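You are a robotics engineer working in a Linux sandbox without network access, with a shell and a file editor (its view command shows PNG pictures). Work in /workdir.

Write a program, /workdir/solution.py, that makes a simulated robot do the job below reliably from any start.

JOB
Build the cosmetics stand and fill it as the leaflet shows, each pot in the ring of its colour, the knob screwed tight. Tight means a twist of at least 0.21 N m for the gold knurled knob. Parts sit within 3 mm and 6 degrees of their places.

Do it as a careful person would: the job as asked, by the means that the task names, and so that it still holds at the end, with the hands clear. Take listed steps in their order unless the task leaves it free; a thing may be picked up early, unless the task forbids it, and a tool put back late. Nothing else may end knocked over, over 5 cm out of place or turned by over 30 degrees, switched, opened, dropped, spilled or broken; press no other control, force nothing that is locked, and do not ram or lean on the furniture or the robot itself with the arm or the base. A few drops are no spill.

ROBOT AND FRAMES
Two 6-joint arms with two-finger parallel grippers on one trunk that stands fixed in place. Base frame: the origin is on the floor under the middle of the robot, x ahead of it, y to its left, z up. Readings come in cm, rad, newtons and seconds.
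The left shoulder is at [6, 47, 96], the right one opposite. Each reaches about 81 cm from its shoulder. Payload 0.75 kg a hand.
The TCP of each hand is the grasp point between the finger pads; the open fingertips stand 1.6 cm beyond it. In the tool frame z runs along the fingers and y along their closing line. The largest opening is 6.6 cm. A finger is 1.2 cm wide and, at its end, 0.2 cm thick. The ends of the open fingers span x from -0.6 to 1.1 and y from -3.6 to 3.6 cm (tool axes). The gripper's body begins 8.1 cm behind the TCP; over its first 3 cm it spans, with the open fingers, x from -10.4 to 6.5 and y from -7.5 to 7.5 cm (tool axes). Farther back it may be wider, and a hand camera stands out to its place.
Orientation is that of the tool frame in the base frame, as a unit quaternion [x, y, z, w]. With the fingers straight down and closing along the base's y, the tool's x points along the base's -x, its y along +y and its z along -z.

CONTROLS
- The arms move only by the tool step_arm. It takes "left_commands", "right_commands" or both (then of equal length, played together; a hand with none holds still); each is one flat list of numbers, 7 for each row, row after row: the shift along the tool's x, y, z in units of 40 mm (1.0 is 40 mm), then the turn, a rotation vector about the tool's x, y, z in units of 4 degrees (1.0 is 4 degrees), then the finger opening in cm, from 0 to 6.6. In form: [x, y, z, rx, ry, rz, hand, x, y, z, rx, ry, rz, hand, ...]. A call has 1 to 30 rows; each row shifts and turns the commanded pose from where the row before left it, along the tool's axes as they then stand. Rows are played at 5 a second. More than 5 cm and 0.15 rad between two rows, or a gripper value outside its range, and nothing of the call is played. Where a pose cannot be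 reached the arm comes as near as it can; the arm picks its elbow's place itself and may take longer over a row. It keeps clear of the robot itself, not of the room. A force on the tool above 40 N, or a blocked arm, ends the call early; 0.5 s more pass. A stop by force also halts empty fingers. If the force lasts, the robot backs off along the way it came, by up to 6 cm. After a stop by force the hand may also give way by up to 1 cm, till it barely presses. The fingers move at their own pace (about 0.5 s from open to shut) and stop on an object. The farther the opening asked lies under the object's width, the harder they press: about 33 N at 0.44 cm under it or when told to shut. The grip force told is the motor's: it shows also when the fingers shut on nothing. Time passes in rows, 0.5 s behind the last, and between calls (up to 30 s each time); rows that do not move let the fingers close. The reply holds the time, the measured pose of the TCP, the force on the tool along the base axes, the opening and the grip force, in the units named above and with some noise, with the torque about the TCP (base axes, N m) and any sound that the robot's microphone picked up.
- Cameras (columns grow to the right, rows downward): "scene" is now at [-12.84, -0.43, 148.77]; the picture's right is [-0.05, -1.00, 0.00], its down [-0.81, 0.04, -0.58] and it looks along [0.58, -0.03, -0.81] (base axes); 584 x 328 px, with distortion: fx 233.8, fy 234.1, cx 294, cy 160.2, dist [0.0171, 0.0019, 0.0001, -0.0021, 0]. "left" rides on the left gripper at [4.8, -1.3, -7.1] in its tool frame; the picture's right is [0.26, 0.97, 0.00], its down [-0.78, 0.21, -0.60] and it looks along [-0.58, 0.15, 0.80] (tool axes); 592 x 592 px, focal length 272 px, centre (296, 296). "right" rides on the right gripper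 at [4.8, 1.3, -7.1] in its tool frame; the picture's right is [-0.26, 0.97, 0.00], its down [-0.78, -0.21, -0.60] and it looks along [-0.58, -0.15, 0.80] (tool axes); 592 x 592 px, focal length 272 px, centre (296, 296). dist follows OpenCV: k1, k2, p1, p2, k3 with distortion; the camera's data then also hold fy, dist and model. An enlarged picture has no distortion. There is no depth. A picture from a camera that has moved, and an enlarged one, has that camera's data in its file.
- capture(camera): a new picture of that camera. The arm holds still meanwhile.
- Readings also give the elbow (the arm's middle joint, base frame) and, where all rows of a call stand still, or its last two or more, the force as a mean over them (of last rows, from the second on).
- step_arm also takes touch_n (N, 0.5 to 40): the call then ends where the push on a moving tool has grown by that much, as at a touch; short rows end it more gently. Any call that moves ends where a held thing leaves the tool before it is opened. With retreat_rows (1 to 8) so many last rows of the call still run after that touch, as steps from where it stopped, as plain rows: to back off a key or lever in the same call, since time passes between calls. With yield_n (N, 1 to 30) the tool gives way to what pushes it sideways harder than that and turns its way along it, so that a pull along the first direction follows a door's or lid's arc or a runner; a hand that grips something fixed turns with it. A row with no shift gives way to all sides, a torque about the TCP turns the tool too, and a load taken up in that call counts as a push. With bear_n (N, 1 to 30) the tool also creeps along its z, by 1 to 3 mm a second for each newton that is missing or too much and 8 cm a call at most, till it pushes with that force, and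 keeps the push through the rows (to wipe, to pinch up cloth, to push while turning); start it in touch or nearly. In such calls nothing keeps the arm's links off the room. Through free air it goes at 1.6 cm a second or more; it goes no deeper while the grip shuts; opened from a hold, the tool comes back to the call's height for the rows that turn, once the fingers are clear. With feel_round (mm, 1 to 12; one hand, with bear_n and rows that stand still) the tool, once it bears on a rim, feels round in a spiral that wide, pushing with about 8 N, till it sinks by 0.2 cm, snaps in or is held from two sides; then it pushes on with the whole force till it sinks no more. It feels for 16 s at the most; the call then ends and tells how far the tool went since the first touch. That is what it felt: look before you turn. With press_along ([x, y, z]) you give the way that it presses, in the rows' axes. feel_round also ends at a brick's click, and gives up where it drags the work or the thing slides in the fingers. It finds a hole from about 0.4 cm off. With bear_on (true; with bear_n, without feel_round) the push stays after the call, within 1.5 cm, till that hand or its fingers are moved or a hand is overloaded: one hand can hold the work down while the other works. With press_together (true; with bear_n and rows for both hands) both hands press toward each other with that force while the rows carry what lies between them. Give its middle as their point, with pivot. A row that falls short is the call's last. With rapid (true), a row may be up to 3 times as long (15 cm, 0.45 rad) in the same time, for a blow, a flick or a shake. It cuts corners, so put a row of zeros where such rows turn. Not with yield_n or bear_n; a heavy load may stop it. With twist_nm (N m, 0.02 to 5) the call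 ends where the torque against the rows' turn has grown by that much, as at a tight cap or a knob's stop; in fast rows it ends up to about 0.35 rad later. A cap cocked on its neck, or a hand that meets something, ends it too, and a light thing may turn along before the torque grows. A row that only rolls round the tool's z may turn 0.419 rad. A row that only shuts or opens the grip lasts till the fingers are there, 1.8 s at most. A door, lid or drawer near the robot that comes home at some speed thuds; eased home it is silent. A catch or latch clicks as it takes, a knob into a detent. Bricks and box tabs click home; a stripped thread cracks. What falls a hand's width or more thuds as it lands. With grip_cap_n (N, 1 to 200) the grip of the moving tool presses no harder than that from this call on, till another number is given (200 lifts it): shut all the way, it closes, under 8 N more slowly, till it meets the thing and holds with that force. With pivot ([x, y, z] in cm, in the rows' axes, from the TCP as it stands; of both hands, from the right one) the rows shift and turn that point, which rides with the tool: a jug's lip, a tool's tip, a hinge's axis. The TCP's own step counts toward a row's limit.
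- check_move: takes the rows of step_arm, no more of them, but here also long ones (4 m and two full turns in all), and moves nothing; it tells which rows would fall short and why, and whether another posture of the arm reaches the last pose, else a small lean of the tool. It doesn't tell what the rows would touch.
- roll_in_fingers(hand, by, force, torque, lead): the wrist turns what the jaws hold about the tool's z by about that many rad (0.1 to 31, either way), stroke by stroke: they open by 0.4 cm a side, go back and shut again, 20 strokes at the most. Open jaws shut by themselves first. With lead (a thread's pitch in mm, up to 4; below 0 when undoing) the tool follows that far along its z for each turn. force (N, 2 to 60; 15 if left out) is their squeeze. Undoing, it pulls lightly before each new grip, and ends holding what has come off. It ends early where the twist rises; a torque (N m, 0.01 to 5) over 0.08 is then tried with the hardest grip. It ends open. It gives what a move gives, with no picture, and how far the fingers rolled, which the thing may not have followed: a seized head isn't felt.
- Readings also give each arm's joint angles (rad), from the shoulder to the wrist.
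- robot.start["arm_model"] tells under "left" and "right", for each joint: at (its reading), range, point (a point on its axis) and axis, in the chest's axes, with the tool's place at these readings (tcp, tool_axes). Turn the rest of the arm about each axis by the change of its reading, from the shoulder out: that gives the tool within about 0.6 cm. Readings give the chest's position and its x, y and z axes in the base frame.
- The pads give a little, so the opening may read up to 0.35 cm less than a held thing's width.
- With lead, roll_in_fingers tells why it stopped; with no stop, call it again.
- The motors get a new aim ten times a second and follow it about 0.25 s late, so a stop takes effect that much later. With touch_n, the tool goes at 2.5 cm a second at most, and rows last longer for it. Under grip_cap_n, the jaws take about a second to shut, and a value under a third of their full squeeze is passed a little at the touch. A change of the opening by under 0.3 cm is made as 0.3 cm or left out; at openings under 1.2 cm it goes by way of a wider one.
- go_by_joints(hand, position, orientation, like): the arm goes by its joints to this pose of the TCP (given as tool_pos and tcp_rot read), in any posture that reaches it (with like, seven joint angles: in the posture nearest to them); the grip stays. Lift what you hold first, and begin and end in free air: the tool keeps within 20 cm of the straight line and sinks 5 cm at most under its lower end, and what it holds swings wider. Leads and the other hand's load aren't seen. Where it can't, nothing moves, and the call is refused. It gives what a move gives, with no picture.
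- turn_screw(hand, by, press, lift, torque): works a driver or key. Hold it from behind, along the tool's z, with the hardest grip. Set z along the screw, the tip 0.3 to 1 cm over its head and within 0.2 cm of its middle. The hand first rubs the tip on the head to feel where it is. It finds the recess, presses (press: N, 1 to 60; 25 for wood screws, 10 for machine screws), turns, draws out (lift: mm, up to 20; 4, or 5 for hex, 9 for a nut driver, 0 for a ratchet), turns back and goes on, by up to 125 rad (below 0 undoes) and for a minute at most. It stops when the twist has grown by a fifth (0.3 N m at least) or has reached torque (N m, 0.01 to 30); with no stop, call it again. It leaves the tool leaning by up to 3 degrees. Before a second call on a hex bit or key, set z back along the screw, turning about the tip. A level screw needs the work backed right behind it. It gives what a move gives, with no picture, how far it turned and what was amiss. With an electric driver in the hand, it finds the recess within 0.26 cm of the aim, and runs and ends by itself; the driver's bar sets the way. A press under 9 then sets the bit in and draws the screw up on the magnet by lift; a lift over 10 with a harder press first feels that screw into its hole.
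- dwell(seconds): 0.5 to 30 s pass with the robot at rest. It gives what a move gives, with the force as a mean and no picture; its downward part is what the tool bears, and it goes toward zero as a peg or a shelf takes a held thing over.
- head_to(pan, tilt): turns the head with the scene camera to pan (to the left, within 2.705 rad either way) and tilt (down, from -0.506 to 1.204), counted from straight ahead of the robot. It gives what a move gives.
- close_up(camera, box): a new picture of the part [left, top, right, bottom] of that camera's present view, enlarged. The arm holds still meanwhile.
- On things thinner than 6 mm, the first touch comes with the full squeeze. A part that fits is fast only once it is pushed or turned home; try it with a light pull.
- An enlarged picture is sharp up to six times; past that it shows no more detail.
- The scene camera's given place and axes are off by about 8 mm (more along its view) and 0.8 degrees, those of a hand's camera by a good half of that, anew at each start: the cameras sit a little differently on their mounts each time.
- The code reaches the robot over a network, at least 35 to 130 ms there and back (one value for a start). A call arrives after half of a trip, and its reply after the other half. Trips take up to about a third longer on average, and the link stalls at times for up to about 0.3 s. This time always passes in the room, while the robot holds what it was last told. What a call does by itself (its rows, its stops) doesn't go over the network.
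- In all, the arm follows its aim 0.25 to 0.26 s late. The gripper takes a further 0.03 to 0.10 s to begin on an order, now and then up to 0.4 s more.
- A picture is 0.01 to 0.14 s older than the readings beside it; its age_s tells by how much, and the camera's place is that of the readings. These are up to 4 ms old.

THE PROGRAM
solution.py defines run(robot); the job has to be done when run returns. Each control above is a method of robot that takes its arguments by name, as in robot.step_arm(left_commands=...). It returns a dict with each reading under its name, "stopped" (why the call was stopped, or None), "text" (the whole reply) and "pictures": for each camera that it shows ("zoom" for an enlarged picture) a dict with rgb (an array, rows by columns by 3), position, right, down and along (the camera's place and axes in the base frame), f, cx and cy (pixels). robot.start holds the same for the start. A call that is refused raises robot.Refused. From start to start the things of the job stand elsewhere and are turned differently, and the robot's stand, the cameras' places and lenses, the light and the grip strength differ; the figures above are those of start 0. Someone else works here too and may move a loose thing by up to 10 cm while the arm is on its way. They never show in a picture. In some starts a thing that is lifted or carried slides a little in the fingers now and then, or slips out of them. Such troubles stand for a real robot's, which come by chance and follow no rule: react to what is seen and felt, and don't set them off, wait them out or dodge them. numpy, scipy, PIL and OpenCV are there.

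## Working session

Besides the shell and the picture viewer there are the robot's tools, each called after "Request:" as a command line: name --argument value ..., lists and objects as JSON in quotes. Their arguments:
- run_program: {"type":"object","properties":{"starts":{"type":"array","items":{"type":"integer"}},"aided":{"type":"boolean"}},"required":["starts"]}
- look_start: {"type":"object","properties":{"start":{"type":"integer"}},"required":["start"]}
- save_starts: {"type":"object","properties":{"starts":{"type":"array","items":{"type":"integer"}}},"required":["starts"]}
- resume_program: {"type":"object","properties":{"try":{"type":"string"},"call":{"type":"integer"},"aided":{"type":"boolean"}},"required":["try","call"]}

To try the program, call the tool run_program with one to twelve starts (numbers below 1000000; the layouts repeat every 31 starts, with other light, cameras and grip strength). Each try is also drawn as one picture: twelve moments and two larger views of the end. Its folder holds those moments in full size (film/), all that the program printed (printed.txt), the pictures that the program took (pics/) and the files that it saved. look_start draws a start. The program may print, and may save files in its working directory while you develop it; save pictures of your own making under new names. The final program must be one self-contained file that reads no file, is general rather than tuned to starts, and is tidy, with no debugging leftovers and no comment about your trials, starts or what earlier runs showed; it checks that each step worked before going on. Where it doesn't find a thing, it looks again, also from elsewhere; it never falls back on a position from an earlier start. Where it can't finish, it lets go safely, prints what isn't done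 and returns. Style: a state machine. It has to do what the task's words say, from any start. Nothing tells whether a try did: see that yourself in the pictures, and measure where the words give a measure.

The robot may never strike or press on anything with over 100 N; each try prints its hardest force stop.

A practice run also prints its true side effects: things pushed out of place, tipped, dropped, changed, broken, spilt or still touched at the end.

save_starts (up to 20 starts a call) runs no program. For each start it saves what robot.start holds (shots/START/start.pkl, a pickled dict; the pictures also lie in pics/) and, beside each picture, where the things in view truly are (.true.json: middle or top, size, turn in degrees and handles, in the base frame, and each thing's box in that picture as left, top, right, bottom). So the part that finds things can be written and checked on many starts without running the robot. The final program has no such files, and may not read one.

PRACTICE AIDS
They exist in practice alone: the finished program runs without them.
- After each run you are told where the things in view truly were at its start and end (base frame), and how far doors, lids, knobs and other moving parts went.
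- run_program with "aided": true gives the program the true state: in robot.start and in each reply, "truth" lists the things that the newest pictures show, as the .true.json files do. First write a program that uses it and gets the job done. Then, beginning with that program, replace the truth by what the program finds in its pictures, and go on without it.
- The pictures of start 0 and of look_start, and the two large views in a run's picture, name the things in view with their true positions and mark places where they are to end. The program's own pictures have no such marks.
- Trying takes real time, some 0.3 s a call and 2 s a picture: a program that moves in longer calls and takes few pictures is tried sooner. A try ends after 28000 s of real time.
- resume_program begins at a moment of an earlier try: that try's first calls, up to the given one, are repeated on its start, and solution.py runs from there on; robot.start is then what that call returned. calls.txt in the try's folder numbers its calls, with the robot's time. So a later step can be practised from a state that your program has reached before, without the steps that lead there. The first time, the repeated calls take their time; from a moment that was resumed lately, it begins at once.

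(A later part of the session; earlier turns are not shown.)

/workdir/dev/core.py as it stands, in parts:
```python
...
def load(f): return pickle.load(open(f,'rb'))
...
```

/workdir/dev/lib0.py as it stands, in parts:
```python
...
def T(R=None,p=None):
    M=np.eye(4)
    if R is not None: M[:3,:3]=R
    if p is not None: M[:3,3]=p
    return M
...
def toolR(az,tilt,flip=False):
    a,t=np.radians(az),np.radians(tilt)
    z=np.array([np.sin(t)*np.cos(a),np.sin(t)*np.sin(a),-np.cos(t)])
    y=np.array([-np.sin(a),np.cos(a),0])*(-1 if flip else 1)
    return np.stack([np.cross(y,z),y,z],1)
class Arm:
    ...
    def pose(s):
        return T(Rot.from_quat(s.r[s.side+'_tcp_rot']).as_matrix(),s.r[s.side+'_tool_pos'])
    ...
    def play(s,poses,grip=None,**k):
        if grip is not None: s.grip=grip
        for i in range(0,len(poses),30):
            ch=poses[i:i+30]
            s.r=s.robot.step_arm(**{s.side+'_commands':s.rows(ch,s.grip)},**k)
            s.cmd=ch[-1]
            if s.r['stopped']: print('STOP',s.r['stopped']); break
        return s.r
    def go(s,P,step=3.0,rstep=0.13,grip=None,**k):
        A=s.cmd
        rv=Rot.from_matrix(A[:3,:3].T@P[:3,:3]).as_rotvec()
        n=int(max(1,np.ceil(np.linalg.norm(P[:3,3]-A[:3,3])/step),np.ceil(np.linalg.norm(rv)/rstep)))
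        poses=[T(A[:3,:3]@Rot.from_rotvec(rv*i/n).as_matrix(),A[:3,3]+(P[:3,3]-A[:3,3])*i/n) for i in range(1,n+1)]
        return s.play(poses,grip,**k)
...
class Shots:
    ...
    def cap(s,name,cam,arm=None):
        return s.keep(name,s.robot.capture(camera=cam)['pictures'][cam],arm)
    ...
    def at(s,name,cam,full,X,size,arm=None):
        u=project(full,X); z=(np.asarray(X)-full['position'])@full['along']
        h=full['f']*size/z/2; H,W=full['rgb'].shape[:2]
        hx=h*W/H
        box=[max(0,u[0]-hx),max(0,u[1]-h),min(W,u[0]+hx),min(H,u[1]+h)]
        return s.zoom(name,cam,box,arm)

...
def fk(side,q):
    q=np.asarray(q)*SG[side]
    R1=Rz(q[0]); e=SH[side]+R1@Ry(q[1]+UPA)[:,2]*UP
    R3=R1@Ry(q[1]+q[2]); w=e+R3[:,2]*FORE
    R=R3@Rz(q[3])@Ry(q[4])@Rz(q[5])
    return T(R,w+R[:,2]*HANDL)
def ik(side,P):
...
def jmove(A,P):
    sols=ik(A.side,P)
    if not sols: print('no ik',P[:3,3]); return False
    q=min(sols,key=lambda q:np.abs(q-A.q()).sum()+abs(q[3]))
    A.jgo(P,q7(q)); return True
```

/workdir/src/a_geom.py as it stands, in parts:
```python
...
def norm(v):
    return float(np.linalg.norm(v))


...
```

```bash
cd /workdir; cat dev/lib0.py dev/core.py dev/measure.py; cat solution.py
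```

```text
import numpy as np, pickle, time, os
from scipy.spatial.transform import Rotation as Rot
from scipy.spatial.transform import Slerp
SH={'left':np.array([6,47,96.]),'right':np.array([6,-47,96.])}
def T(R=None,p=None):
    M=np.eye(4)
    if R is not None: M[:3,:3]=R
    if p is not None: M[:3,3]=p
    return M
def inv(M):
    R=M[:3,:3].T
    return T(R,-R@M[:3,3])
def toolR(az,tilt,flip=False):
    a,t=np.radians(az),np.radians(tilt)
    z=np.array([np.sin(t)*np.cos(a),np.sin(t)*np.sin(a),-np.cos(t)])
    y=np.array([-np.sin(a),np.cos(a),0])*(-1 if flip else 1)
    return np.stack([np.cross(y,z),y,z],1)
class Arm:
    def __init__(s,robot,side):
        s.robot=robot; s.side=side; s.r=robot.start
        s.cmd=s.pose(); s.grip=s.r[side+'_gripper_width']; s.n=0
    def pose(s):
        return T(Rot.from_quat(s.r[s.side+'_tcp_rot']).as_matrix(),s.r[s.side+'_tool_pos'])
    def q(s): return np.array(s.r[s.side+'_joint angles'])[[0,1,3,4,5,6]]
    def F(s): return np.array(s.r.get(s.side+'_mean force',s.r[s.side+'_wrist_force']))
    def rows(s,poses,grip):
        out=[];c=s.cmd
        for P in poses:
            D=inv(c)@P
            out+=list(D[:3,3]/4)+list(Rot.from_matrix(D[:3,:3]).as_rotvec()/np.radians(4))+[grip]
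            c=P
        return [float(x) for x in out]
    def play(s,poses,grip=None,**k):
        if grip is not None: s.grip=grip
        for i in range(0,len(poses),30):
            ch=poses[i:i+30]
            s.r=s.robot.step_arm(**{s.side+'_commands':s.rows(ch,s.grip)},**k)
            s.cmd=ch[-1]
            if s.r['stopped']: print('STOP',s.r['stopped']); break
        return s.r
    def go(s,P,step=3.0,rstep=0.13,grip=None,**k):
        A=s.cmd
        rv=Rot.from_matrix(A[:3,:3].T@P[:3,:3]).as_rotvec()
        n=int(max(1,np.ceil(np.linalg.norm(P[:3,3]-A[:3,3])/step),np.ceil(np.linalg.norm(rv)/rstep)))
        poses=[T(A[:3,:3]@Rot.from_rotvec(rv*i/n).as_matrix(),A[:3,3]+(P[:3,3]-A[:3,3])*i/n) for i in range(1,n+1)]
        return s.play(poses,grip,**k)
    def jgo(s,P,like=None):
        k={} if like is None else {'like':like}
        s.r=s.robot.go_by_joints(hand=s.side,position=[float(x) for x in P[:3,3]],orientation=[float(x) for x in Rot.from_matrix(P[:3,:3]).as_quat()],**k)
        s.cmd=P.copy(); return s.r
    def hand(s,g,n=4,**k):
        return s.play([s.cmd]*n,g,**k)
    def show(s,tag=''):
        P=s.pose(); e=Rot.from_matrix(P[:3,:3]@s.cmd[:3,:3].T).as_rotvec()
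        print(tag,s.side,'t',s.r['time'],'p',P[:3,3].round(2),'err',(P[:3,3]-s.cmd[:3,3]).round(2),np.degrees(e).round(1),'q',s.q().round(2),'F',s.F().round(1),'w',s.r[s.side+'_gripper_width'],s.r[s.side+'_grip_force'],s.r['stopped'] or '')
def project(pic,X):
    X=np.asarray(X,float)-pic['position']
    z=X@pic['along']
    return np.stack([pic['cx']+pic['f']*(X@pic['right'])/z,pic['cy']+pic['f']*(X@pic['down'])/z],-1)
class Shots:
    def __init__(s,robot): s.robot=robot; s.all={}
    def keep(s,name,pic,arm=None):
        d=dict(pic)
        if arm is not None: d['tool']=arm.pose(); d['q']=arm.q(); d['w']=arm.r[arm.side+'_gripper_width']
        s.all[name]=d
        pickle.dump(d,open(name+'.pkl','wb'))
        from PIL import Image
        Image.fromarray(np.asarray(pic['rgb'])).save(name+'.png')
        return d
    def cap(s,name,cam,arm=None):
        return s.keep(name,s.robot.capture(camera=cam)['pictures'][cam],arm)
    def zoom(s,name,cam,box,arm=None):
        return s.keep(name,s.robot.close_up(camera=cam,box=[float(b) for b in box])['pictures']['zoom'],arm)
    def at(s,name,cam,full,X,size,arm=None):
        u=project(full,X); z=(np.asarray(X)-full['position'])@full['along']
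        h=full['f']*size/z/2; H,W=full['rgb'].shape[:2]
        hx=h*W/H
        box=[max(0,u[0]-hx),max(0,u[1]-h),min(W,u[0]+hx),min(H,u[1]+h)]
        return s.zoom(name,cam,box,arm)

UP=np.hypot(30,6); UPA=np.arctan2(6,30); FORE=30.0; HANDL=19.97
SG={'left':np.array([-1,1,1,-1,1,-1.]),'right':np.ones(6)}
LO=np.array([-3.05,-1.81,0.04,-3.05,-1.83,-3.05]); HI=np.array([3.05,1.22,3.1,3.05,2.19,3.05])
def Rz(a): c,s=np.cos(a),np.sin(a); return np.array([[c,-s,0],[s,c,0],[0,0,1.]])
def Ry(a): c,s=np.cos(a),np.sin(a); return np.array([[c,0,s],[0,1,0],[-s,0,c]])
def fk(side,q):
    q=np.asarray(q)*SG[side]
    R1=Rz(q[0]); e=SH[side]+R1@Ry(q[1]+UPA)[:,2]*UP
    R3=R1@Ry(q[1]+q[2]); w=e+R3[:,2]*FORE
    R=R3@Rz(q[3])@Ry(q[4])@Rz(q[5])
    return T(R,w+R[:,2]*HANDL)
def ik(side,P):
    w=P[:3,3]-P[:3,2]*HANDL-SH[side]
    d=np.linalg.norm(w)
    if d>UP+FORE-0.6: return []
    a=np.arctan2(w[1],w[0]); r=np.hypot(w[0],w[1])
    bend=np.arccos((d*d-UP*UP-FORE*FORE)/(2*UP*FORE))
    up=np.arctan2(r,w[2])-np.arctan2(FORE*np.sin(bend),UP+FORE*np.cos(bend))
    q2=up-UPA; q3=bend+UPA
    W=(Rz(a)@Ry(q2+q3)).T@P[:3,:3]
    out=[]
    for s in (1,-1):
        q5=s*np.arccos(np.clip(W[2,2],-1,1)); q4=np.arctan2(s*W[1,2],s*W[0,2]); q6=np.arctan2(s*W[2,1],-s*W[2,0])
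        q=np.array([a,q2,q3,q4,q5,q6])*SG[side]
        if np.all(q>LO) and np.all(q<HI): out.append(q)
    return out
def q7(q): return [float(x) for x in (q[0],q[1],0,q[2],q[3],q[4],q[5])]
def jmove(A,P):
    sols=ik(A.side,P)
    if not sols: print('no ik',P[:3,3]); return False
    q=min(sols,key=lambda q:np.abs(q-A.q()).sum()+abs(q[3]))
    A.jgo(P,q7(q)); return True
import glob as _g
for _f in sorted(_g.glob('/workdir/src/*.py')):
    exec(compile(open(_f).read(),_f,'exec'),globals())
import pickle
def load(f): return pickle.load(open(f,'rb'))
def overlay(view,bodies,others=(),spacing=4,col=(255,0,255),im=None,scale=1):
    if im is None:
        im=(255*(view.rgb/255.)**0.8).astype(np.uint8)
        if scale!=1: im=cv2.resize(im,None,fx=scale,fy=scale,interpolation=cv2.INTER_CUBIC)
    p,t=visible_edges(view,bodies,others,spacing)
    if len(p):
        for u in view.project(p)[0]:
            u=(u+0.5)*scale-0.5
            cv2.circle(im,(int(u[0]*16),int(u[1]*16)),12,col,-1,cv2.LINE_AA,4)
    return im
def sheet(ims,f,cols=3,w=None):
    if w: ims=[cv2.resize(i,(w,int(i.shape[0]*w/i.shape[1])),interpolation=cv2.INTER_AREA) for i in ims]
    H=max(i.shape[0] for i in ims); W=max(i.shape[1] for i in ims)
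    M=np.zeros(((len(ims)+cols-1)//cols*H,min(cols,len(ims))*W,3),np.uint8)
    for k,i in enumerate(ims): M[k//cols*H:k//cols*H+i.shape[0],k%cols*W:k%cols*W+i.shape[1]]=i
    cv2.imwrite(f,M[...,::-1])
def label(im,t):
    cv2.putText(im,t,(4,16),0,0.55,(0,0,0),3); cv2.putText(im,t,(4,16),0,0.55,(255,255,0),1); return im
import sys,glob,time; sys.path.insert(0,'/workdir/dev')
from core import *
from scipy.optimize import least_squares
D='/workdir/runs/006_start3/'
def foot(p):
    s=Shape()
    s.tube(0,p['R'],0,p['plate'],outline=False); s.tube(p['Ri'],p['R'],0,p['rim'])
    s.circle(p['R'],p['rim']); s.circle(p['Ri'],p['rim']); s.circle(p['Ri'],p['plate']); s.circle(p['R'],0)
    for k in range(4):
        at=p['rr']*np.array([np.cos((k+.5)*np.pi/2),np.sin((k+.5)*np.pi/2)])
        s.tube(p['ri'],p['ro'],p['plate'],p['rh']-p['rc'],at); s.tube(p['ri']+p['rc'],p['ro'],p['plate'],p['rh'],at,outline=False)
        s.circle(p['ro'],p['rh'],at); s.circle(p['ro'],p['plate'],at); s.circle(p['ri'],p['plate'],at); s.circle(p['ri']+p['rc'],p['rh'],at); s.circle(p['ri'],p['rh']-p['rc'],at)
        for g in (1,-1): s.box((p['l0'],g*p['lg'],p['plate']),(p['l1'],g*p['lw'],p['lh']),k)
    s.box((-p['sq'],-p['sq'],p['plate']),(p['sq'],p['sq'],p['sh']),edges='top side bottom')
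    s.tube(0,p['pr'],p['sh'],p['ph']); s.circle(p['pr'],p['ph']); s.tube(0,p['tr'],p['ph'],p['H']-0.1); s.circle(p['tt'],p['H'])
    return s.done()
def column(p):
    s=Shape(); h=p['h']
    s.box((-h,-h,0),(h,h,p['H']),edges='top side bottom'); s.square(p['b']+p['c'],p['H']); s.square(p['b'],p['H']-0.001)
    for k in range(4):
        for g in (1,-1): s.box((h,g*p['g'],0),(p['o'],g*p['w'],p['H']),k,edges='top side bottom')
    return s.done()
def tray(p):
    s=Shape()
    s.tube(0,p['R'],0,p['plate'],outline=False); s.tube(p['Ri'],p['R'],0,p['rim'])
    s.circle(p['R'],p['rim']); s.circle(p['Ri'],p['rim']); s.circle(p['Ri'],p['plate']); s.circle(p['R'],0)
    for k in range(4):
        at=p['rr']*np.array([np.cos((k+.5)*np.pi/2),np.sin((k+.5)*np.pi/2)])
        s.tube(p['ri'],p['ro'],p['plate'],p['rh']-p['rc'],at); s.tube(p['ri']+p['rc'],p['ro'],p['plate'],p['rh'],at,outline=False)
        s.circle(p['ro'],p['rh'],at); s.circle(p['ro'],p['plate'],at); s.circle(p['ri'],p['plate'],at); s.circle(p['ri']+p['rc'],p['rh'],at); s.circle(p['ri'],p['rh']-p['rc'],at)
    h=p['h']; s.box((-h,-h,p['plate']),(h,h,p['H']),edges='top side bottom'); s.square(p['b']+p['c'],p['H']); s.square(p['b'],p['H']-0.001)
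    return s.done()
def dish(p):
    s=Shape()
    s.tube(p['b'],p['R'],0,p['plate'],outline=False); s.tube(p['Ri'],p['R'],0,p['rim'])
    s.circle(p['R'],p['rim']); s.circle(p['Ri'],p['rim']); s.circle(p['Ri'],p['plate']); s.circle(p['R'],0)
    s.tube(p['b']+p['c'],p['h'],0,p['H']); s.circle(p['h'],p['H']); s.circle(p['h'],p['plate']); s.circle(p['b']+p['c'],p['H']); s.circle(p['b'],p['H']-p['c'])
    return s.done()
def ringpart(p):
    s=Shape(); s.tube(p['b']+p['c'],p['R'],0,p['H']); s.circle(p['R'],0); s.circle(p['R'],p['H']); s.circle(p['b']+p['c'],p['H']); s.circle(p['b'],p['H']-p['c'])
    return s.done()
def knob(p):
    s=Shape(); s.tube(0,p['n'],0,p['z0']); s.circle(p['n'],0); s.tube(0,p['R'],p['z0'],p['z1']); s.circle(p['R'],p['z0']); s.circle(p['R'],p['z1']); s.tube(0,p['t'],p['z1'],p['H'],outline=False); s.circle(p['t'],p['H'])
    return s.done()
def pot(p):
    s=Shape(); s.tube(0,p['r'],0,p['lid']); s.circle(p['r'],p['z0']); s.circle(p['r'],p['l0']); s.circle(p['r'],p['l1']); s.circle(p['R'],p['lid']); s.tube(0,p['R'],p['lid'],p['H']-p['c']); s.circle(p['R'],p['H']-p['c']); s.circle(p['t'],p['H']); s.tube(0,p['t'],p['lid'],p['H'],outline=False)
    return s.done()
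def lip(p):
    s=Shape(); s.tube(0,p['r'],0,p['m']); s.circle(p['r'],0); s.circle(p['r'],p['m']); s.tube(0,p['R'],p['m'],p['H']-p['c']); s.circle(p['t'],p['H'])
    return s.done()
def at(x,y,z,yaw=0): return pose(rot_z(yaw*DEG),(x,y,z))
JOBS={
'foot':(foot,dict(R=9.53,Ri=9.23,plate=.8,rim=1.8,rr=5.6,ri=2.1,ro=2.4,rh=1.3,rc=.1,l0=8.3,l1=9.1,lg=.26,lw=.5,lh=1.8,sq=.45,sh=10.2,pr=.45,ph=18.6,tr=.38,tt=.3,H=20.6),['H'],[(n,at(38,5.8,75,-90)) for n in ('post1','post2','ring')],(0,0,1)),
'column':(column,dict(h=1.3,H=7,b=.5,c=.12,g=.26,w=.52,o=2.0),['H'],[(n,at(23.8,4.8,75,49)) for n in ('col90','col35')],(0,0,6)),
'tray':(tray,dict(R=7.2,Ri=6.95,plate=.4,rim=1.1,rr=4.7,ri=1.08,ro=1.35,rh=2.2,rc=.1,h=1.2,b=.5,c=.12,H=2.6),['R'],[(n,at(48.8,41.3,75,-67)) for n in ('tray90','tray35')],(0,0,1)),
'spacer':(ringpart,dict(R=1.08,H=6.6,b=.5,c=.1),['H'],[(n,at(40.2,19.6,75)) for n in ('spac90','spac35')],(0,0,6)),
'washer':(ringpart,dict(R=1.2,H=.5,b=.44,c=.07),['R'],[(n,at(33.5,21.3,75.8)) for n in ('wash90','wash35','wash36')],(0,0,0)),
'dish':(dish,dict(R=5.0,Ri=4.75,plate=.4,rim=1.1,h=1.2,b=.45,c=.08,H=1.6),['R'],[(n,at(29,44.5,75)) for n in ('dish90',)],(0,0,1)),
'knob':(knob,dict(n=1.0,z0=.8,R=1.45,z1=2.2,t=1.1,H=2.6),['R'],[(n,at(22.5,13.3,75)) for n in ('knob90','knob35')],(0,0,2)),
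'pot':(pot,dict(r=2.0,z0=.05,l0=.9,l1=2.3,lid=2.9,R=2.0,c=.12,t=1.88,H=4.2),['H'],[('pot35',at(47.8,-28.8,75)),('pot90',at(39.6,-37.2,74))],(0,0,3)),
'lip':(lip,dict(r=1.0,m=2.8,R=.98,c=.1,t=.9,H=7.2),['H'],[('lip35',at(34.1,-20.6,75))],(0,0,3)),
}
def run(name,show=True,over={}):
    build,p,fixed,obs,mid=JOBS[name]; p=dict(p,**over); p0=dict(p)
    groups=[]
    for n,g in obs:
        files=sorted(glob.glob(D+n+'.pkl')+glob.glob(D+n+'_[0-9].pkl'))
        views=[View(load(f)) for f in files]; full=View(load(D+n+'_f.pkl'))
        s=build(p); t=time.time()
        fit=Fitter([full,views[0]],[(s,np.eye(4))],middle=mid).find(g,spread(.8,.6,3),5)
        print(n,'match %.2f'%fit.match,step_between(g,fit.pose,apply(g,mid)).round(3),'%.2fs'%(time.time()-t))
        groups.append([views,fit.pose,g])
    keys=[k for k in p if k not in fixed]
    for width in (12,8,6,4,3,2,1.5,1,1):
        s=build(p); data=[]
        for gi,(views,P,g) in enumerate(groups):
            for v in views:
                rows=s.edges(apply(inverse(P),v.eye)); pts=apply(P,rows[:,:3]); tg=rows[:,3:]@P[:3,:3].T
                px,dep=v.project(pts); ok=v.shows(px,4)&~s.hides(rows[:,:3].copy(),apply(inverse(P),v.eye))
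                idx=np.nonzero(ok)[0]
                if not len(idx): continue
                px,nr,mo=image_motion(v,pts[idx],tg[idx],P[:3,3]); o,w=v.crossings(px,nr,int(2*width+1))
                pull=w/(1+(o/width)**2)**2; b=pull.argmax(1); i=np.arange(len(b))
                data.append((gi,v,idx,px,nr,o[i,b],np.sqrt(pull[i,b]),(mo*nr[...,None]).sum(1),len(rows)))
        J=[];r=[]
        pert={k:build(dict(p,**{k:p[k]+1e-4})) for k in keys}
        for gi,v,idx,px,nr,o,w,mo,n in data:
            P=groups[gi][1]; A=np.zeros((len(idx),len(keys)+6*len(groups)))
            for j,k in enumerate(keys):
                rows=pert[k].edges(apply(inverse(P),v.eye))
                if len(rows)==n: A[:,j]=((v.project(apply(P,rows[idx,:3]))[0]-px)*nr).sum(1)/1e-4
            A[:,len(keys)+6*gi:len(keys)+6*gi+6]=mo
            J.append(A*w[:,None]/width/3); r.append(o*w/width/3)
        N=J[0].shape[1]; pr=np.r_[np.full(len(keys),1/.15),np.tile([1,1,1,20,20,20],len(groups))]
        r0=np.r_[[p0[k]-p[k] for k in keys],np.concatenate([-step_between(g,P,P[:3,3]) for _,P,g in groups])]
        J=np.vstack(J+[np.diag(pr)]); r=np.concatenate(r+[pr*r0])
        x=np.linalg.lstsq(J,r,rcond=None)[0]; sd=np.sqrt(np.diag(np.linalg.inv(J.T@J)))
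        for j,k in enumerate(keys): p[k]+=x[j]
        for gi,G in enumerate(groups): G[1]=nudged(G[1],x[len(keys)+6*gi:][:6],G[1][:3,3])
    print(name,', '.join('%s=%.3f(%d)'%(k,p[k],sd[j]*1000) for j,k in enumerate(keys)))
    for _,P,g in groups: print('   pose err',step_between(g,P,apply(g,mid)).round(3))
    s=build(p)
    return [overlay(v,[(s,P)]) for views,P,g in groups for v in views]
if __name__=='__main__':
    ims=[]
    for n in sys.argv[1:]: ims+=run(n)
    sheet(ims,'/workdir/v/a.png',4,440)
import sys; sys.path.insert(0,'/workdir/dev')
from lib0 import *
def run(robot):
    L=Arm(robot,'left'); R=Arm(robot,'right'); S=Shots(robot)
    robot.head_to(pan=0,tilt=0.9)
    jmove(R,T(toolR(45,10),[35,-40,100]))
    F=np.array([48,5.8,90.])
    az=-44
    Rm=toolR(az,45)
    jmove(L,T(Rm,F-Rm[:,2]*10+[0,0,3])); L.show()
    L.go(T(Rm,F-Rm[:,2]*5)); L.show()
    L.go(T(Rm,F),step=1); L.show(); S.cap('a','left',L)
    f=S.cap('s0','scene'); S.at('s1','scene',f,F-[0,0,5],30)
    L.hand(0,6); L.show('shut'); S.cap('b','left',L)
    r=robot.dwell(seconds=1); print(r['text'])
    for i in range(4):
        L.go(T(Rm,F+[0,0,0.5*(i+1)]),step=0.5); L.hand(0,3); L.show('lift')
    S.at('s2','scene',f,F-[0,0,5],30); S.cap('c','left',L)
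    L.go(T(toolR(az+45,45),F+[0,0,2]),rstep=0.06); L.show('turn'); S.at('s3','scene',f,F-[0,0,5],30);S.cap('d','left',L)
    F2=F+[-8,0,0]
    L.go(T(toolR(az+45,45),F2+[0,0,2]),step=1); L.show('move')
    L.go(T(toolR(az+45,45),F2),step=0.5); L.show('down');S.at('s4','scene',f,F-[0,0,5],30)
    L.hand(6.6); Rm=toolR(az+45,45); L.go(T(Rm,F2-Rm[:,2]*10)); S.at('s5','scene',f,F-[0,0,5],30)
```

View /workdir/start0/pics/000_scene.png

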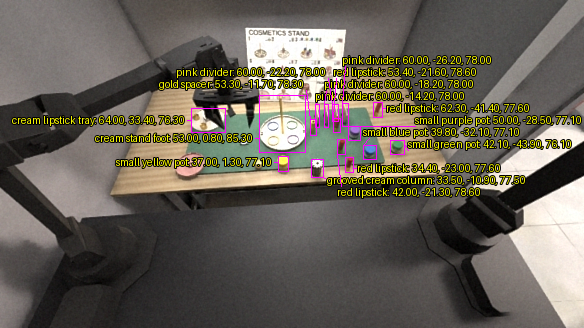

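```bash
cd /workdir; ls runs/006_start3/*.png | xargs -n1 basename | tr '\n' ' '; echo; ls runs/004_start0/*.png | xargs -n1 basename | tr '\n' ' '; echo; ls runs/002_start0 runs/003_start0 runs/005_start3; cat shots/0/pics/*scene*.true.json | head -c 2500; ls shots/0 shots/0/pics; cat mont.py
```

```text
col35.png col35_f.png col90.png col90_f.png dish35.png dish35_0.png dish35_f.png dish90.png dish90_0.png dish90_f.png div35.png div35_0.png div35_f.png div36.png div36_0.png div36_f.png div90.png div90_0.png div90_f.png film.png knob35.png knob35_f.png knob90.png knob90_f.png lip35.png lip35_f.png post1.png post1_0.png post1_1.png post1_2.png post1_3.png post1_4.png post1_f.png post2.png post2_0.png post2_1.png post2_2.png post2_3.png post2_f.png pot35.png pot35_f.png pot90.png pot90_f.png ring.png ring_0.png ring_1.png ring_2.png ring_3.png ring_f.png spac35.png spac35_f.png spac90.png spac90_f.png tray35.png tray35_0.png tray35_f.png tray90.png tray90_0.png tray90_f.png wash35.png wash35_f.png wash36.png wash36_f.png wash90.png wash90_f.png 
film.png g_back.png g_back_f.png g_back_hand.png g_front.png g_front0.png g_front2.png g_front4.png g_front_f.png g_front_hand.png g_front_hand0.png g_front_hand2.png g_front_hand4.png g_side.png g_side2.png g_side2_f.png g_side2_hand.png g_side_f.png g_side_hand.png g_side_z.png 
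runs/002_start0:
calls.txt
film
film.png
pics
printed.txt
solution.py

runs/003_start0:
calls.txt
film
film.png
pics
printed.txt
solution.py

runs/005_start3:
calls.txt
dish90_f.pkl
dish90_f.png
film
film.png
knob35.pkl
knob35.png
knob35_f.pkl
knob35_f.png
knob90.pkl
knob90.png
knob90_f.pkl
knob90_f.png
pics
printed.txt
solution.py
wash35.pkl
wash35.png
wash35_f.pkl
wash35_f.png
wash36.pkl
wash36.png
wash36_f.pkl
wash36_f.png
wash90.pkl
wash90.png
wash90_f.pkl
wash90_f.png
{"time_s": 0.0, "things": [{"name": "cream stand foot", "centre": [53.0, 0.8, 85.3], "size": [19.1, 19.1, 20.6], "yaw": -90.0, "tilt": 0, "foot_top_z": [75.0, 95.6], "box": [259, 95, 305, 152]}, {"name": "grooved cream column", "centre": [33.5, -10.9, 77.5], "size": [4.0, 4.0, 7.0], "yaw": -56.0, "tilt": 0, "foot_top_z": [74.0, 81.0], "box": [311, 159, 323, 177]}, {"name": "small green pot", "centre": [42.1, -43.9, 76.1], "size": [4.0, 4.0, 4.2], "yaw": -174.0, "tilt": 0, "foot_top_z": [74.0, 78.2], "box": [390, 140, 404, 154]}, {"name": "pink divider", "centre": [60.0, -14.2, 78.0], "size": [7.6, 0.4, 6.0], "yaw": 0.0, "tilt": 0, "foot_top_z": [75.0, 81.0], "box": [315, 104, 319, 127]}, {"name": "red lipstick", "centre": [34.4, -23.0, 77.6], "size": [2.0, 2.0, 7.2], "yaw": -51.0, "tilt": 0, "foot_top_z": [74.0, 81.2], "box": [345, 157, 353, 172]}, {"name": "small blue pot", "centre": [39.8, -32.1, 77.1], "size": [4.0, 4.0, 4.2], "yaw": -166.0, "tilt": 0, "foot_top_z": [75.0, 79.2], "box": [363, 145, 376, 159]}, {"name": "pink divider", "centre": [60.0, -18.2, 78.0], "size": [7.6, 0.4, 6.0], "yaw": 0.0, "tilt": 0, "foot_top_z": [75.0, 81.0], "box": [324, 104, 328, 127]}, {"name": "red lipstick", "centre": [53.4, -21.6, 78.6], "size": [2.0, 2.0, 7.2], "yaw": 158.0, "tilt": 0, "foot_top_z": [75.0, 82.2],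 "box": [333, 118, 340, 132]}, {"name": "small yellow pot", "centre": [37.0, 1.3, 77.1], "size": [4.0, 4.0, 4.2], "yaw": 24.0, "tilt": 0, "foot_top_z": [75.0, 79.2], "box": [278, 156, 288, 171]}, {"name": "pink divider", "centre": [60.0, -22.2, 78.0], "size": [7.6, 0.4, 6.0], "yaw": 0.0, "tilt": 0, "foot_top_z": [75.0, 81.0], "box": [332, 104, 338, 121]}, {"name": "red lipstick", "centre": [62.3, -41.4, 77.6], "size": [2.0, 2.0, 7.2], "yaw": 100.0, "tilt": 0, "foot_top_z": [74.0, 81.2], "box": [373, 102, 382, 117]}, {"name": "small purple pot", "centre": [50.0, -28.5, 77.1], "size": [4.0, 4.0, 4.2], "yaw": -101.0, "tilt": 0, "foot_top_z": [75.0, 79.2], "box": [348, 126, 360, 140]}, {"name": "pink divider", "centre": [60.0, -26.2, 78.0], "size": [7.6, 0.4, 6.0], "yaw": 0.0, "tilt": 0, "foot_top_z": [75.0, 81.0], "box": [342, 103, 348, 126]}, {"name": "red lipstick", "centre": [42.0, -21.3, 78.6], "size": [2.0, 2.0, 7.2], "yaw": -35.0, "tilt": 0, "foot_top_z": [75.0, 82.2], "box": [337, 139, 345, 154]}, {"name": "cream lipstick tray", "centre": [64.0, 33.4, 76.3], "size": [14.4, 14.4, 2.6], "yaw": 35.0, "tilt": 0, "foot_top_z": [75.0, 77.6], "box": [191, 108, 2shots/0:
pics
start.pkl

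shots/0/pics:
000_left.json
000_left.png
000_left.true.json
000_right.json
000_right.png
000_right.true.json
000_scene.json
000_scene.png
000_scene.true.json
import sys
from PIL import Image, ImageDraw
def mont(files,out,cols=2,scale=1.0,rot=False,label=True):
    ims=[Image.open(f).convert('RGB') for f in files]
    if rot: ims=[i.rotate(180) for i in ims]
    w=int(max(i.width for i in ims)*scale); h=int(max(i.height for i in ims)*scale)
    rows=(len(ims)+cols-1)//cols
    M=Image.new('RGB',(w*cols,h*rows))
    for k,i in enumerate(ims):
        i=i.resize((int(i.width*scale),int(i.height*scale)),Image.LANCZOS)
        if label: ImageDraw.Draw(i).text((3,3),files[k].split('/')[-1],fill=(255,255,0))
        M.paste(i,((k%cols)*w,(k//cols)*h))
    M.save(out)
if __name__=='__main__':
    mont(sys.argv[4:],sys.argv[1],int(sys.argv[2]),float(sys.argv[3]))
```

```bash
cd /workdir; ls runs/002_start0/pics runs/003_start0/pics | head -60; rm -f v/*; cd runs/006_start3; python3 ../../mont.py ../../v/a.png 4 0.7 post1_f.png post2_f.png ring_f.png col35_f.png tray35_f.png dish35_f.png div35_f.png div90_f.png wash35_f.png knob35_f.png pot35_f.png lip35_f.png
```

```text
runs/002_start0/pics:
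000_left.json
000_left.png
000_right.json
000_right.png
000_scene.json
000_scene.png
001_zoom.json
001_zoom.png
002_zoom.json
002_zoom.png
003_zoom.json
003_zoom.png
004_zoom.json
004_zoom.png
005_zoom.json
005_zoom.png
006_zoom.json
006_zoom.png
007_zoom.json
007_zoom.png
008_zoom.json
008_zoom.png
009_zoom.json
009_zoom.png
010_zoom.json
010_zoom.png
011_zoom.json
011_zoom.png
012_zoom.json
012_zoom.png
013_zoom.json
013_zoom.png

runs/003_start0/pics:
000_left.json
000_left.png
000_right.json
000_right.png
000_scene.json
000_scene.png
050_left.json
050_left.png
051_zoom.json
051_zoom.png
```

View /workdir/v/a.png

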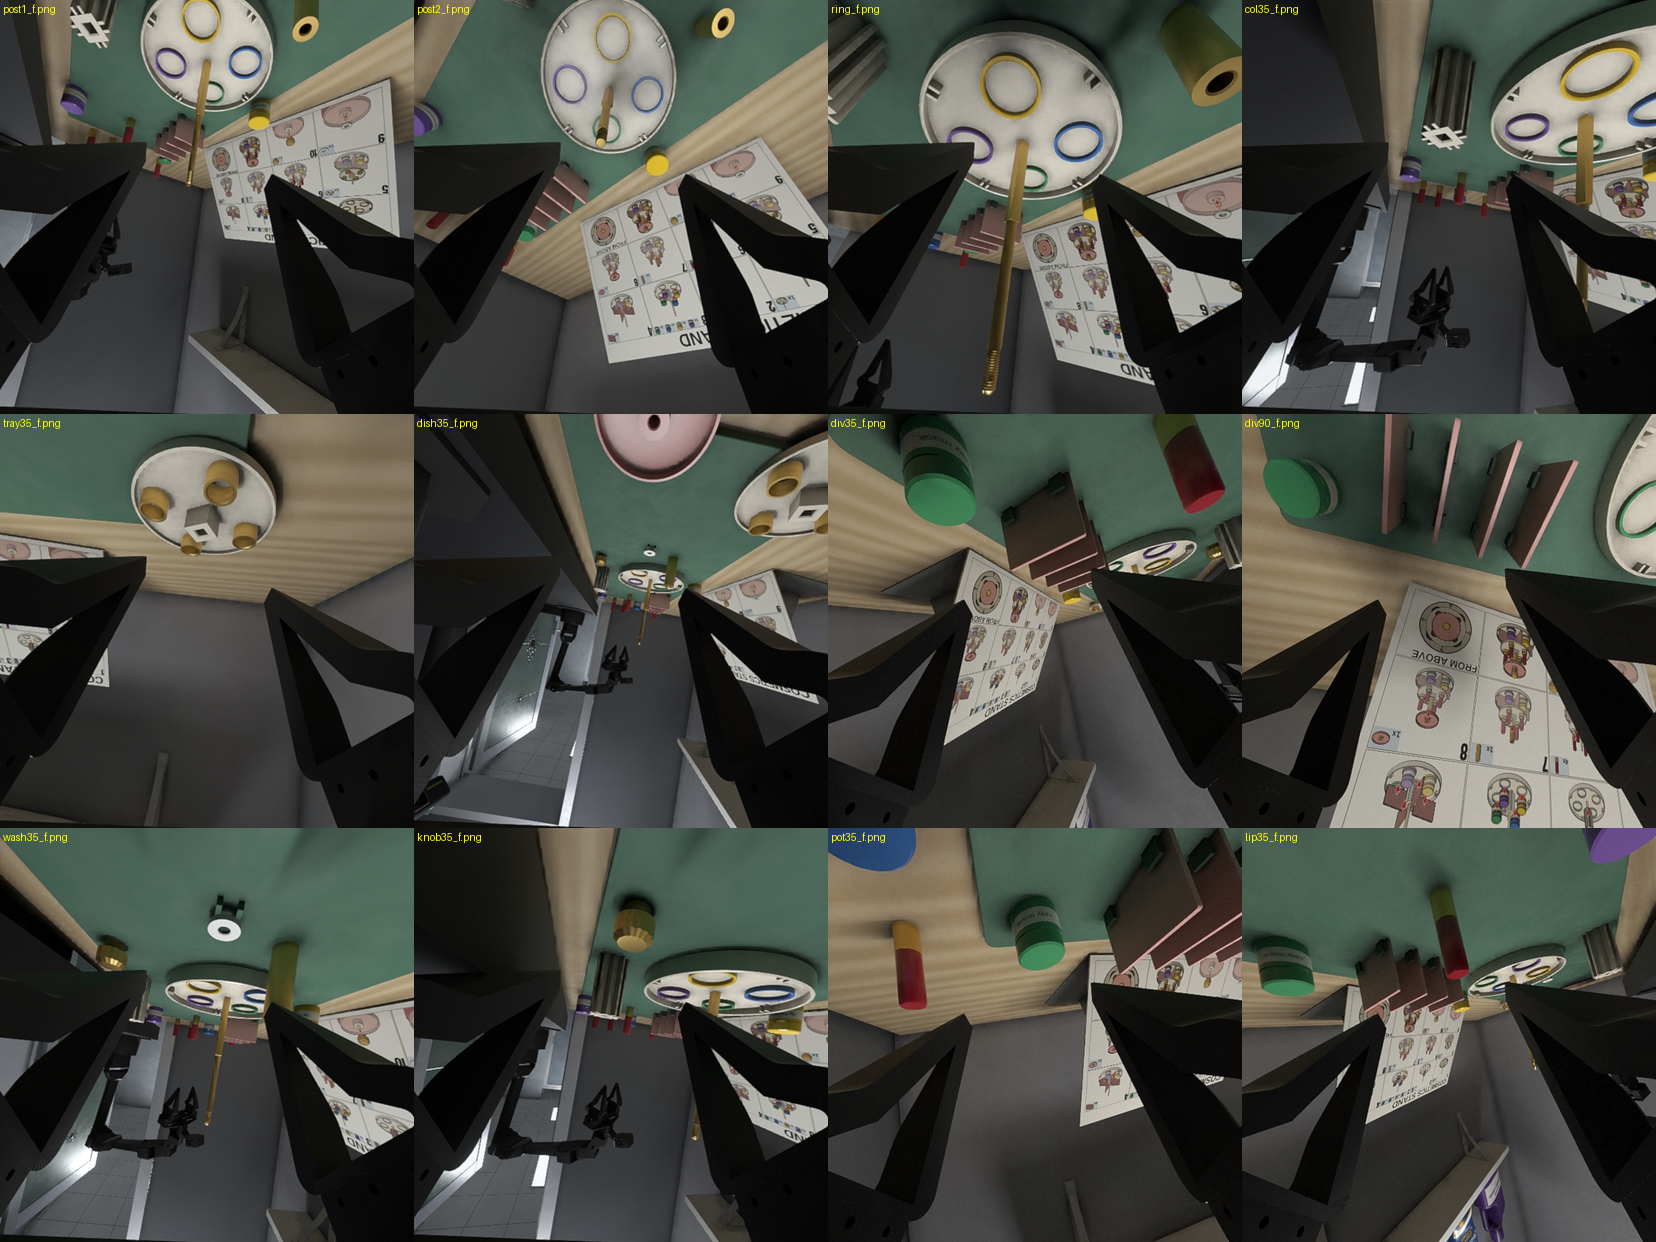

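```bash
cd /workdir; rm -f v/*; ls runs/003_start0/pics; python3 mont.py v/a.png 4 0.7 runs/002_start0/pics/0{01,02,03,04,05,06,07,08}_zoom.png; python3 mont.py v/b.png 3 0.9 $(ls runs/003_start0/pics/*zoom.png | head -6); ls v
```

```text
000_left.json
000_left.png
000_right.json
000_right.png
000_scene.json
000_scene.png
050_left.json
050_left.png
051_zoom.json
051_zoom.png
a.png
b.png
```

View /workdir/v/a.png

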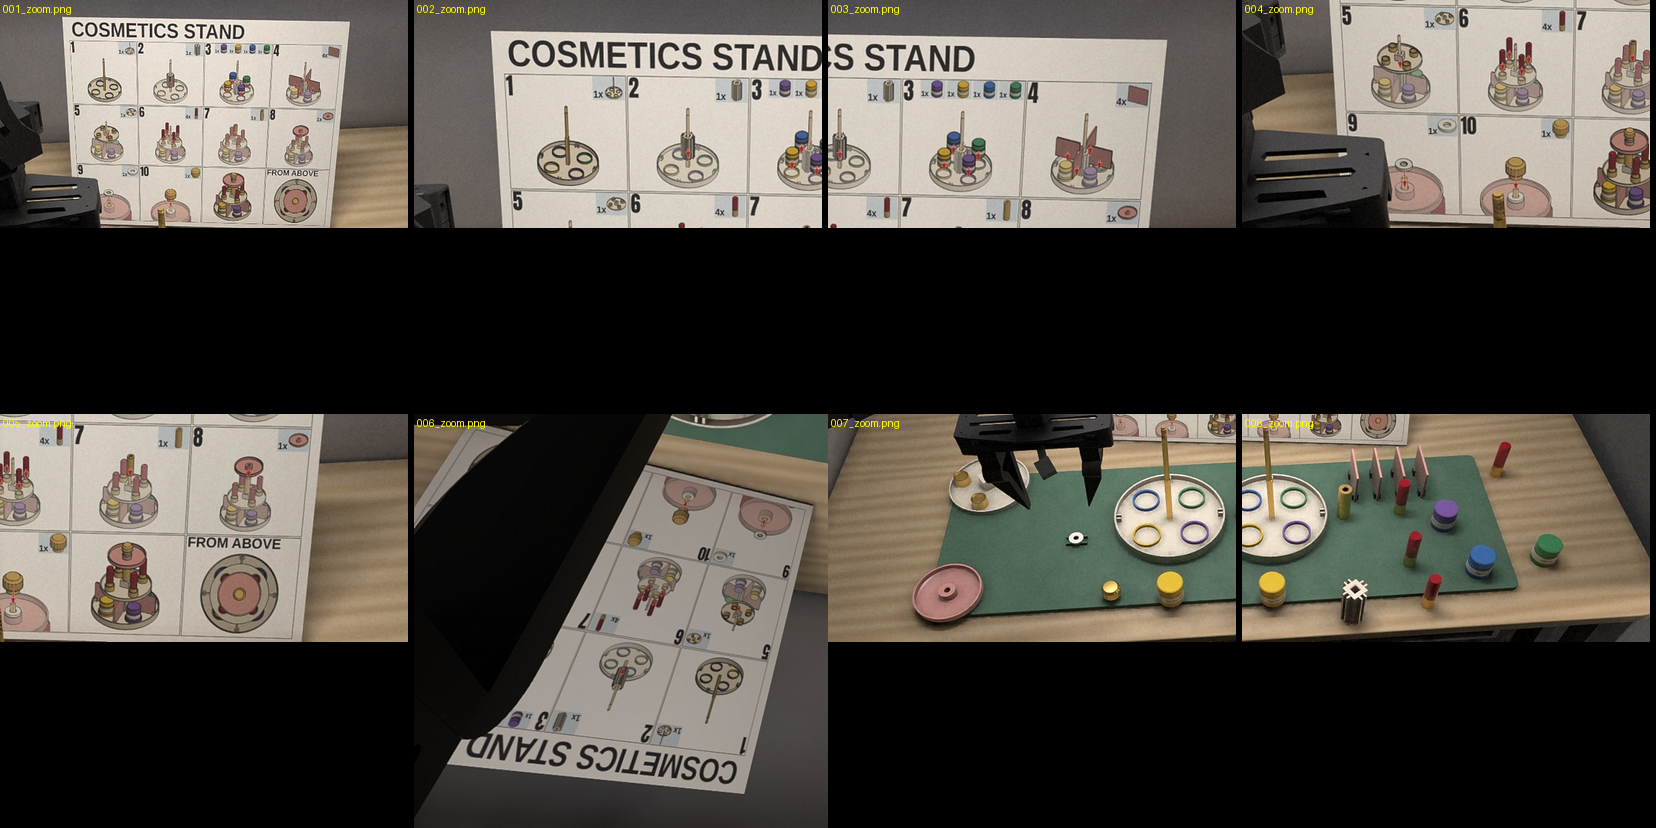

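```bash
cd /workdir; cat runs/003_start0/calls.txt | head -70; ls pics
```

```text
1 0.8 s step_arm
2 1.6 s step_arm
3 3.1 s step_arm
4 4.3 s step_arm
5 5.9 s dwell
6 6.7 s step_arm
7 7.6 s step_arm
8 8.4 s step_arm
9 9.2 s step_arm
10 10.1 s step_arm
11 10.9 s step_arm
12 11.7 s step_arm
13 12.5 s step_arm
14 13.3 s step_arm
15 14.2 s step_arm
16 15.0 s step_arm
17 15.8 s step_arm
18 16.7 s step_arm
19 17.5 s step_arm
20 18.3 s step_arm
21 19.1 s step_arm
22 20.0 s step_arm
23 20.8 s step_arm
24 21.6 s step_arm
25 22.4 s step_arm
26 23.3 s step_arm
27 24.1 s step_arm
28 24.9 s step_arm
29 25.9 s step_arm
30 26.7 s step_arm
31 27.5 s step_arm
32 28.4 s step_arm
33 29.2 s step_arm
34 30.0 s step_arm
35 30.8 s step_arm
36 31.7 s step_arm
37 32.5 s step_arm
38 33.3 s step_arm
39 34.1 s step_arm
40 35.0 s step_arm
41 35.8 s step_arm
42 35.9 s check_move
43 36.0 s check_move
44 36.2 s capture
45 36.3 s close_up
46 37.5 s head_to
47 38.8 s go_by_joints
```

```bash
cd /workdir; cat > dev/layouts.py <<'E'
import json,numpy as np,glob
SH={'L':np.array([6,47]),'R':np.array([6,-47])}
for s in range(20):
    th={}
    al=[]
    for t in json.load(open(f'shots/{s}/pics/000_scene.true.json'))['things']: al.append(t)
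    f=[t for t in al if 'foot' in t['name']]
    out='%2d'%s
    def d(t): 
        c=np.array(t['centre'][:2]); return '(%2.0f,%3.0f|%2.0f/%2.0f%s)'%(*c,np.linalg.norm(c-SH['L']),np.linalg.norm(c-SH['R']),'' if t['tilt']<3 else ' t%d'%t['tilt'])
    for key in ('foot','column','spacer','yellow','tray','dish','knob'):
        ts=[t for t in al if key in t['name']]
        out+=' '+key[:3]+(d(ts[0]) if ts else '-')
    out+=' far:'+' '.join(t['name'].split()[-1][:3]+d(t) for t in al if ('lipstick'==t['name'].split()[-1] or 'pot' in t['name']) and (t['tilt']>3 or np.linalg.norm(np.array(t['centre'][:2])-SH['R'])>60) and 'yellow' not in t['name'])
    dv=[np.linalg.norm(np.array(t['centre'][:2])-SH['R']) for t in al if 'divider' in t['name']]
    out+=' div %d'%max(dv)
    print(out)
E
python3 dev/layouts.py
```

```text
 0 foo(53,  1|66/67) col(34,-11|64/45) spa(53,-12|75/59) yel(37,  1|55/57) tra(64, 33|60/99) dis- kno- far: div 63
 1 foo(50,  9|58/71) col(34,  5|50/59) spa(47, 38|42/94) yel(27, 13|40/64) tra(60, 47|54/108) dis- kno- far: div 65
 2 foo(51,  2|64/67) col(28, 29|28/79) spa(40, 18|45/74) yel(29, -2|54/51 t17) tra(57, 41|51/102) dis- kno- far:pot(26,-30|79/27 t90) lip(54,-37|97/49 t90) div 61
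 3 foo(38,  6|52/62) col(24,  5|46/55) spa(40, 20|44/75) yel(52,  5|62/69) tra(49, 41|43/98) dis- kno- far: div 54
 4 foo(48,  6|59/67) col(57, 26|55/89) spa(30, 10|44/62) yel(46, -9|69/55) tra(55, 40|49/100) dis- kno- far:pot(32,-35|86/29 t20) lip(27,-28|78/29 t90) div 61
 5 foo(47,  1|62/63) col(43,-13|71/50) spa(32, 12|43/65) yel(34,  5|50/59) tra(59, 34|55/97) dis- kno- far:pot(34,-36|88/30 t18) div 63
 6 foo(48,  6|59/67) col(32, 24|35/75) spa(55, 29|52/90) yel(33, 12|44/65) tra(60, 41|55/103) dis- kno- far:pot(27,-23|73/32 t90) lip(30,-37|88/26 t90) div 61
 7 foo(43,  1|59/60) col(24, 16|36/66) spa(39, 24|40/78) yel(22, -3|52/47) tra(56, 37|51/98) dis- kno- far: div 54
 8 foo(58,  6|66/74) col(39, -2|59/56) spa(40, 24|41/78) yel(39, -9|65/50) tra(72, 38|67/108 t8) dis- kno- far:pot(46,-35|91/41 t18) lip(66,-40|106/61) div 70
 9 foo(44, 12|51/70) col(29, 28|29/79) spa(28,  9|44/61) yel(28, 20|34/71) tra(51, 46|45/103) dis- kno- far:lip(28,-30|80/27 t90) lip(23,-23|72/29 t90) div 63
10 foo(58,  6|66/74) col(37,  9|49/64) spa(42, 16|48/73) yel(39,  2|56/59) tra(73, 39|67/109 t7) dis- kno- far:pot(47,-38|94/42 t90) pot(70,-39|107/65) pot(55,-37|97/50 t90) div 70
11 foo(53,  1|66/67) col(60, 24|59/89) spa(54, 23|53/85) yel(49,-13|74/55) tra(60, 38|54/100) dis- kno- far:pot(37,-40|93/32 t17) div 63
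12 foo(44,  2|59/62) col(39, 18|44/73) spa(55,-12|76/61) yel(28,  3|50/55) tra(54, 34|50/94) dis- kno- far: div 58
13 foo(52, 14|57/76) col(66, 14|68/86) spa(63, -0|74/73) yel(33,  7|48/60) tra(68, 44|62/110 t8) dis- kno- far:lip(65,-33|100/61) div 69
14 foo(49,  2|62/65) col(33, -0|54/54) spa(52, 20|54/81) yel(46,-13|73/53) tra(60, 32|56/96) dis- kno- far:pot(27,-35|85/24 t90) div 59
15 foo(38,  8|50/63) col(24,  7|44/57) spa(55, 19|56/82) yel(35, -8|62/49) tra(50, 38|45/96) dis- kno- far:pot(21,-16|65/34 t89) div 58
16 foo(48,  1|62/64) col(32,  1|52/55) spa(56, 17|59/81) yel(32,-12|65/43) tra(57, 35|52/97) dis- kno- far:pot(59,-40|102/53 t17) div 58
17 foo(53, -1|68/66) col(52, 22|52/83) spa(65, 15|67/85) yel(34, 10|47/64 t19) tra(59, 35|54/98) dis- kno- far: div 63
18 foo(52,  7|61/71) col(51, 29|48/88) spa(63, 29|59/95) yel(37,  9|49/64) tra(58, 42|52/103) dis- kno- far:lip(65,-37|102/60) div 66
19 foo(48, 11|55/71) col(34, 26|35/78) spa(28, 28|29/78) yel(29, 10|43/62 t17) tra(58, 45|52/105) dis- kno- far:lip(27,-23|73/32 t90) div 65
```

```bash
cd /workdir; cat > solution.py <<'E'
import sys; sys.path.insert(0,'/workdir/dev')
from lib0 import *
def run(robot):
    L=Arm(robot,'left'); R=Arm(robot,'right'); S=Shots(robot)
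    robot.head_to(pan=0,tilt=0.9)
    jmove(R,T(toolR(45,10),[35,-40,100]))
    log=[]
    for A,P in ((L,T(toolR(-40,25),[40,20,100])),):
        jmove(A,P); print({k:v for k,v in A.r.items() if k.startswith('left')})
        q0=min(ik(A.side,P),key=lambda q:np.abs(q-A.q()).sum())
        for j in range(6):
            u=[.003,.003,.003,.006,.006,.012][j]
            for k in [1,2,3,4,5,6,5,4,3,2,1,0,-1,-2,-3,-4,-5,-6,-5,-4,-3,-2,-1,0]:
                q=q0.copy(); q[j]+=k*u
                A.play([fk(A.side,q)]); log.append(('s',j,q,A.q(),A.pose(),A.F(),A.r['time']))
                if abs(k)==6:
                    for i in range(3):
                        A.r=robot.dwell(seconds=1.0); log.append(('d',j,q,A.q(),A.pose(),A.F(),A.r['time']))
    pickle.dump(log,open('joints.pk','wb'))
    F=np.array([48,5.8,75.]); rng=np.random.default_rng(1)
    for A,base,park in ((L,-44,T(toolR(-45,10),[30,42,102])),(R,51,T(toolR(45,10),[30,-42,102]))):
        n=0
        while n<26:
            az=base+rng.uniform(-70,70); t=rng.uniform(-25,45); flip=rng.random()<0.25
            Rm=toolR(az,t,flip); sg=1 if A.side=='left' else -1
            along=Rm@np.array([-.577,.153*sg,.803]); up=-Rm@np.array([-.776,.205*sg,-.596])
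            d=along+0.42*up+rng.normal(size=3)*.08; d/=np.linalg.norm(d)
            cam=F+[0,0,2]-d*rng.uniform(24,38); p=cam-Rm@np.array([4.8,-1.28*sg,-7.15])
            P=T(Rm,p)
            if p[2]<90 or cam[2]<91 or (p[2]<101 and np.linalg.norm((p-F)[:2])<13) or p[0]>56 or p[0]<25 or not ik(A.side,P): continue
            if np.linalg.norm(p-Rm[:,2]*20-SH[A.side])>58.5: continue
            try:
                up_=A.cmd.copy()
                if up_[2,3]<100: up_[2,3]=100; A.go(up_)
                hi=P.copy(); hi[2,3]=max(p[2],100)
                if not jmove(A,hi): continue
                if hi[2,3]>p[2]: A.go(P)
            except robot.Refused as e:
                print('refused',str(e)[:100]); continue
            A.r=robot.dwell(seconds=0.5)
            f=S.cap('%s%02d_f'%(A.side[0],n),A.side,A)
            try: S.at('%s%02d_z'%(A.side[0],n),A.side,f,F+[0,0,1],24,A)
            except robot.Refused as e: print('refused',str(e)[:100])
            n+=1
        up_=A.cmd.copy(); up_[2,3]=max(up_[2,3],100); A.go(up_); jmove(A,park)
    f=S.cap('s_f','scene'); S.at('s_z','scene',f,F+[0,0,6],30)
E
echo ok
```

```text
ok
```

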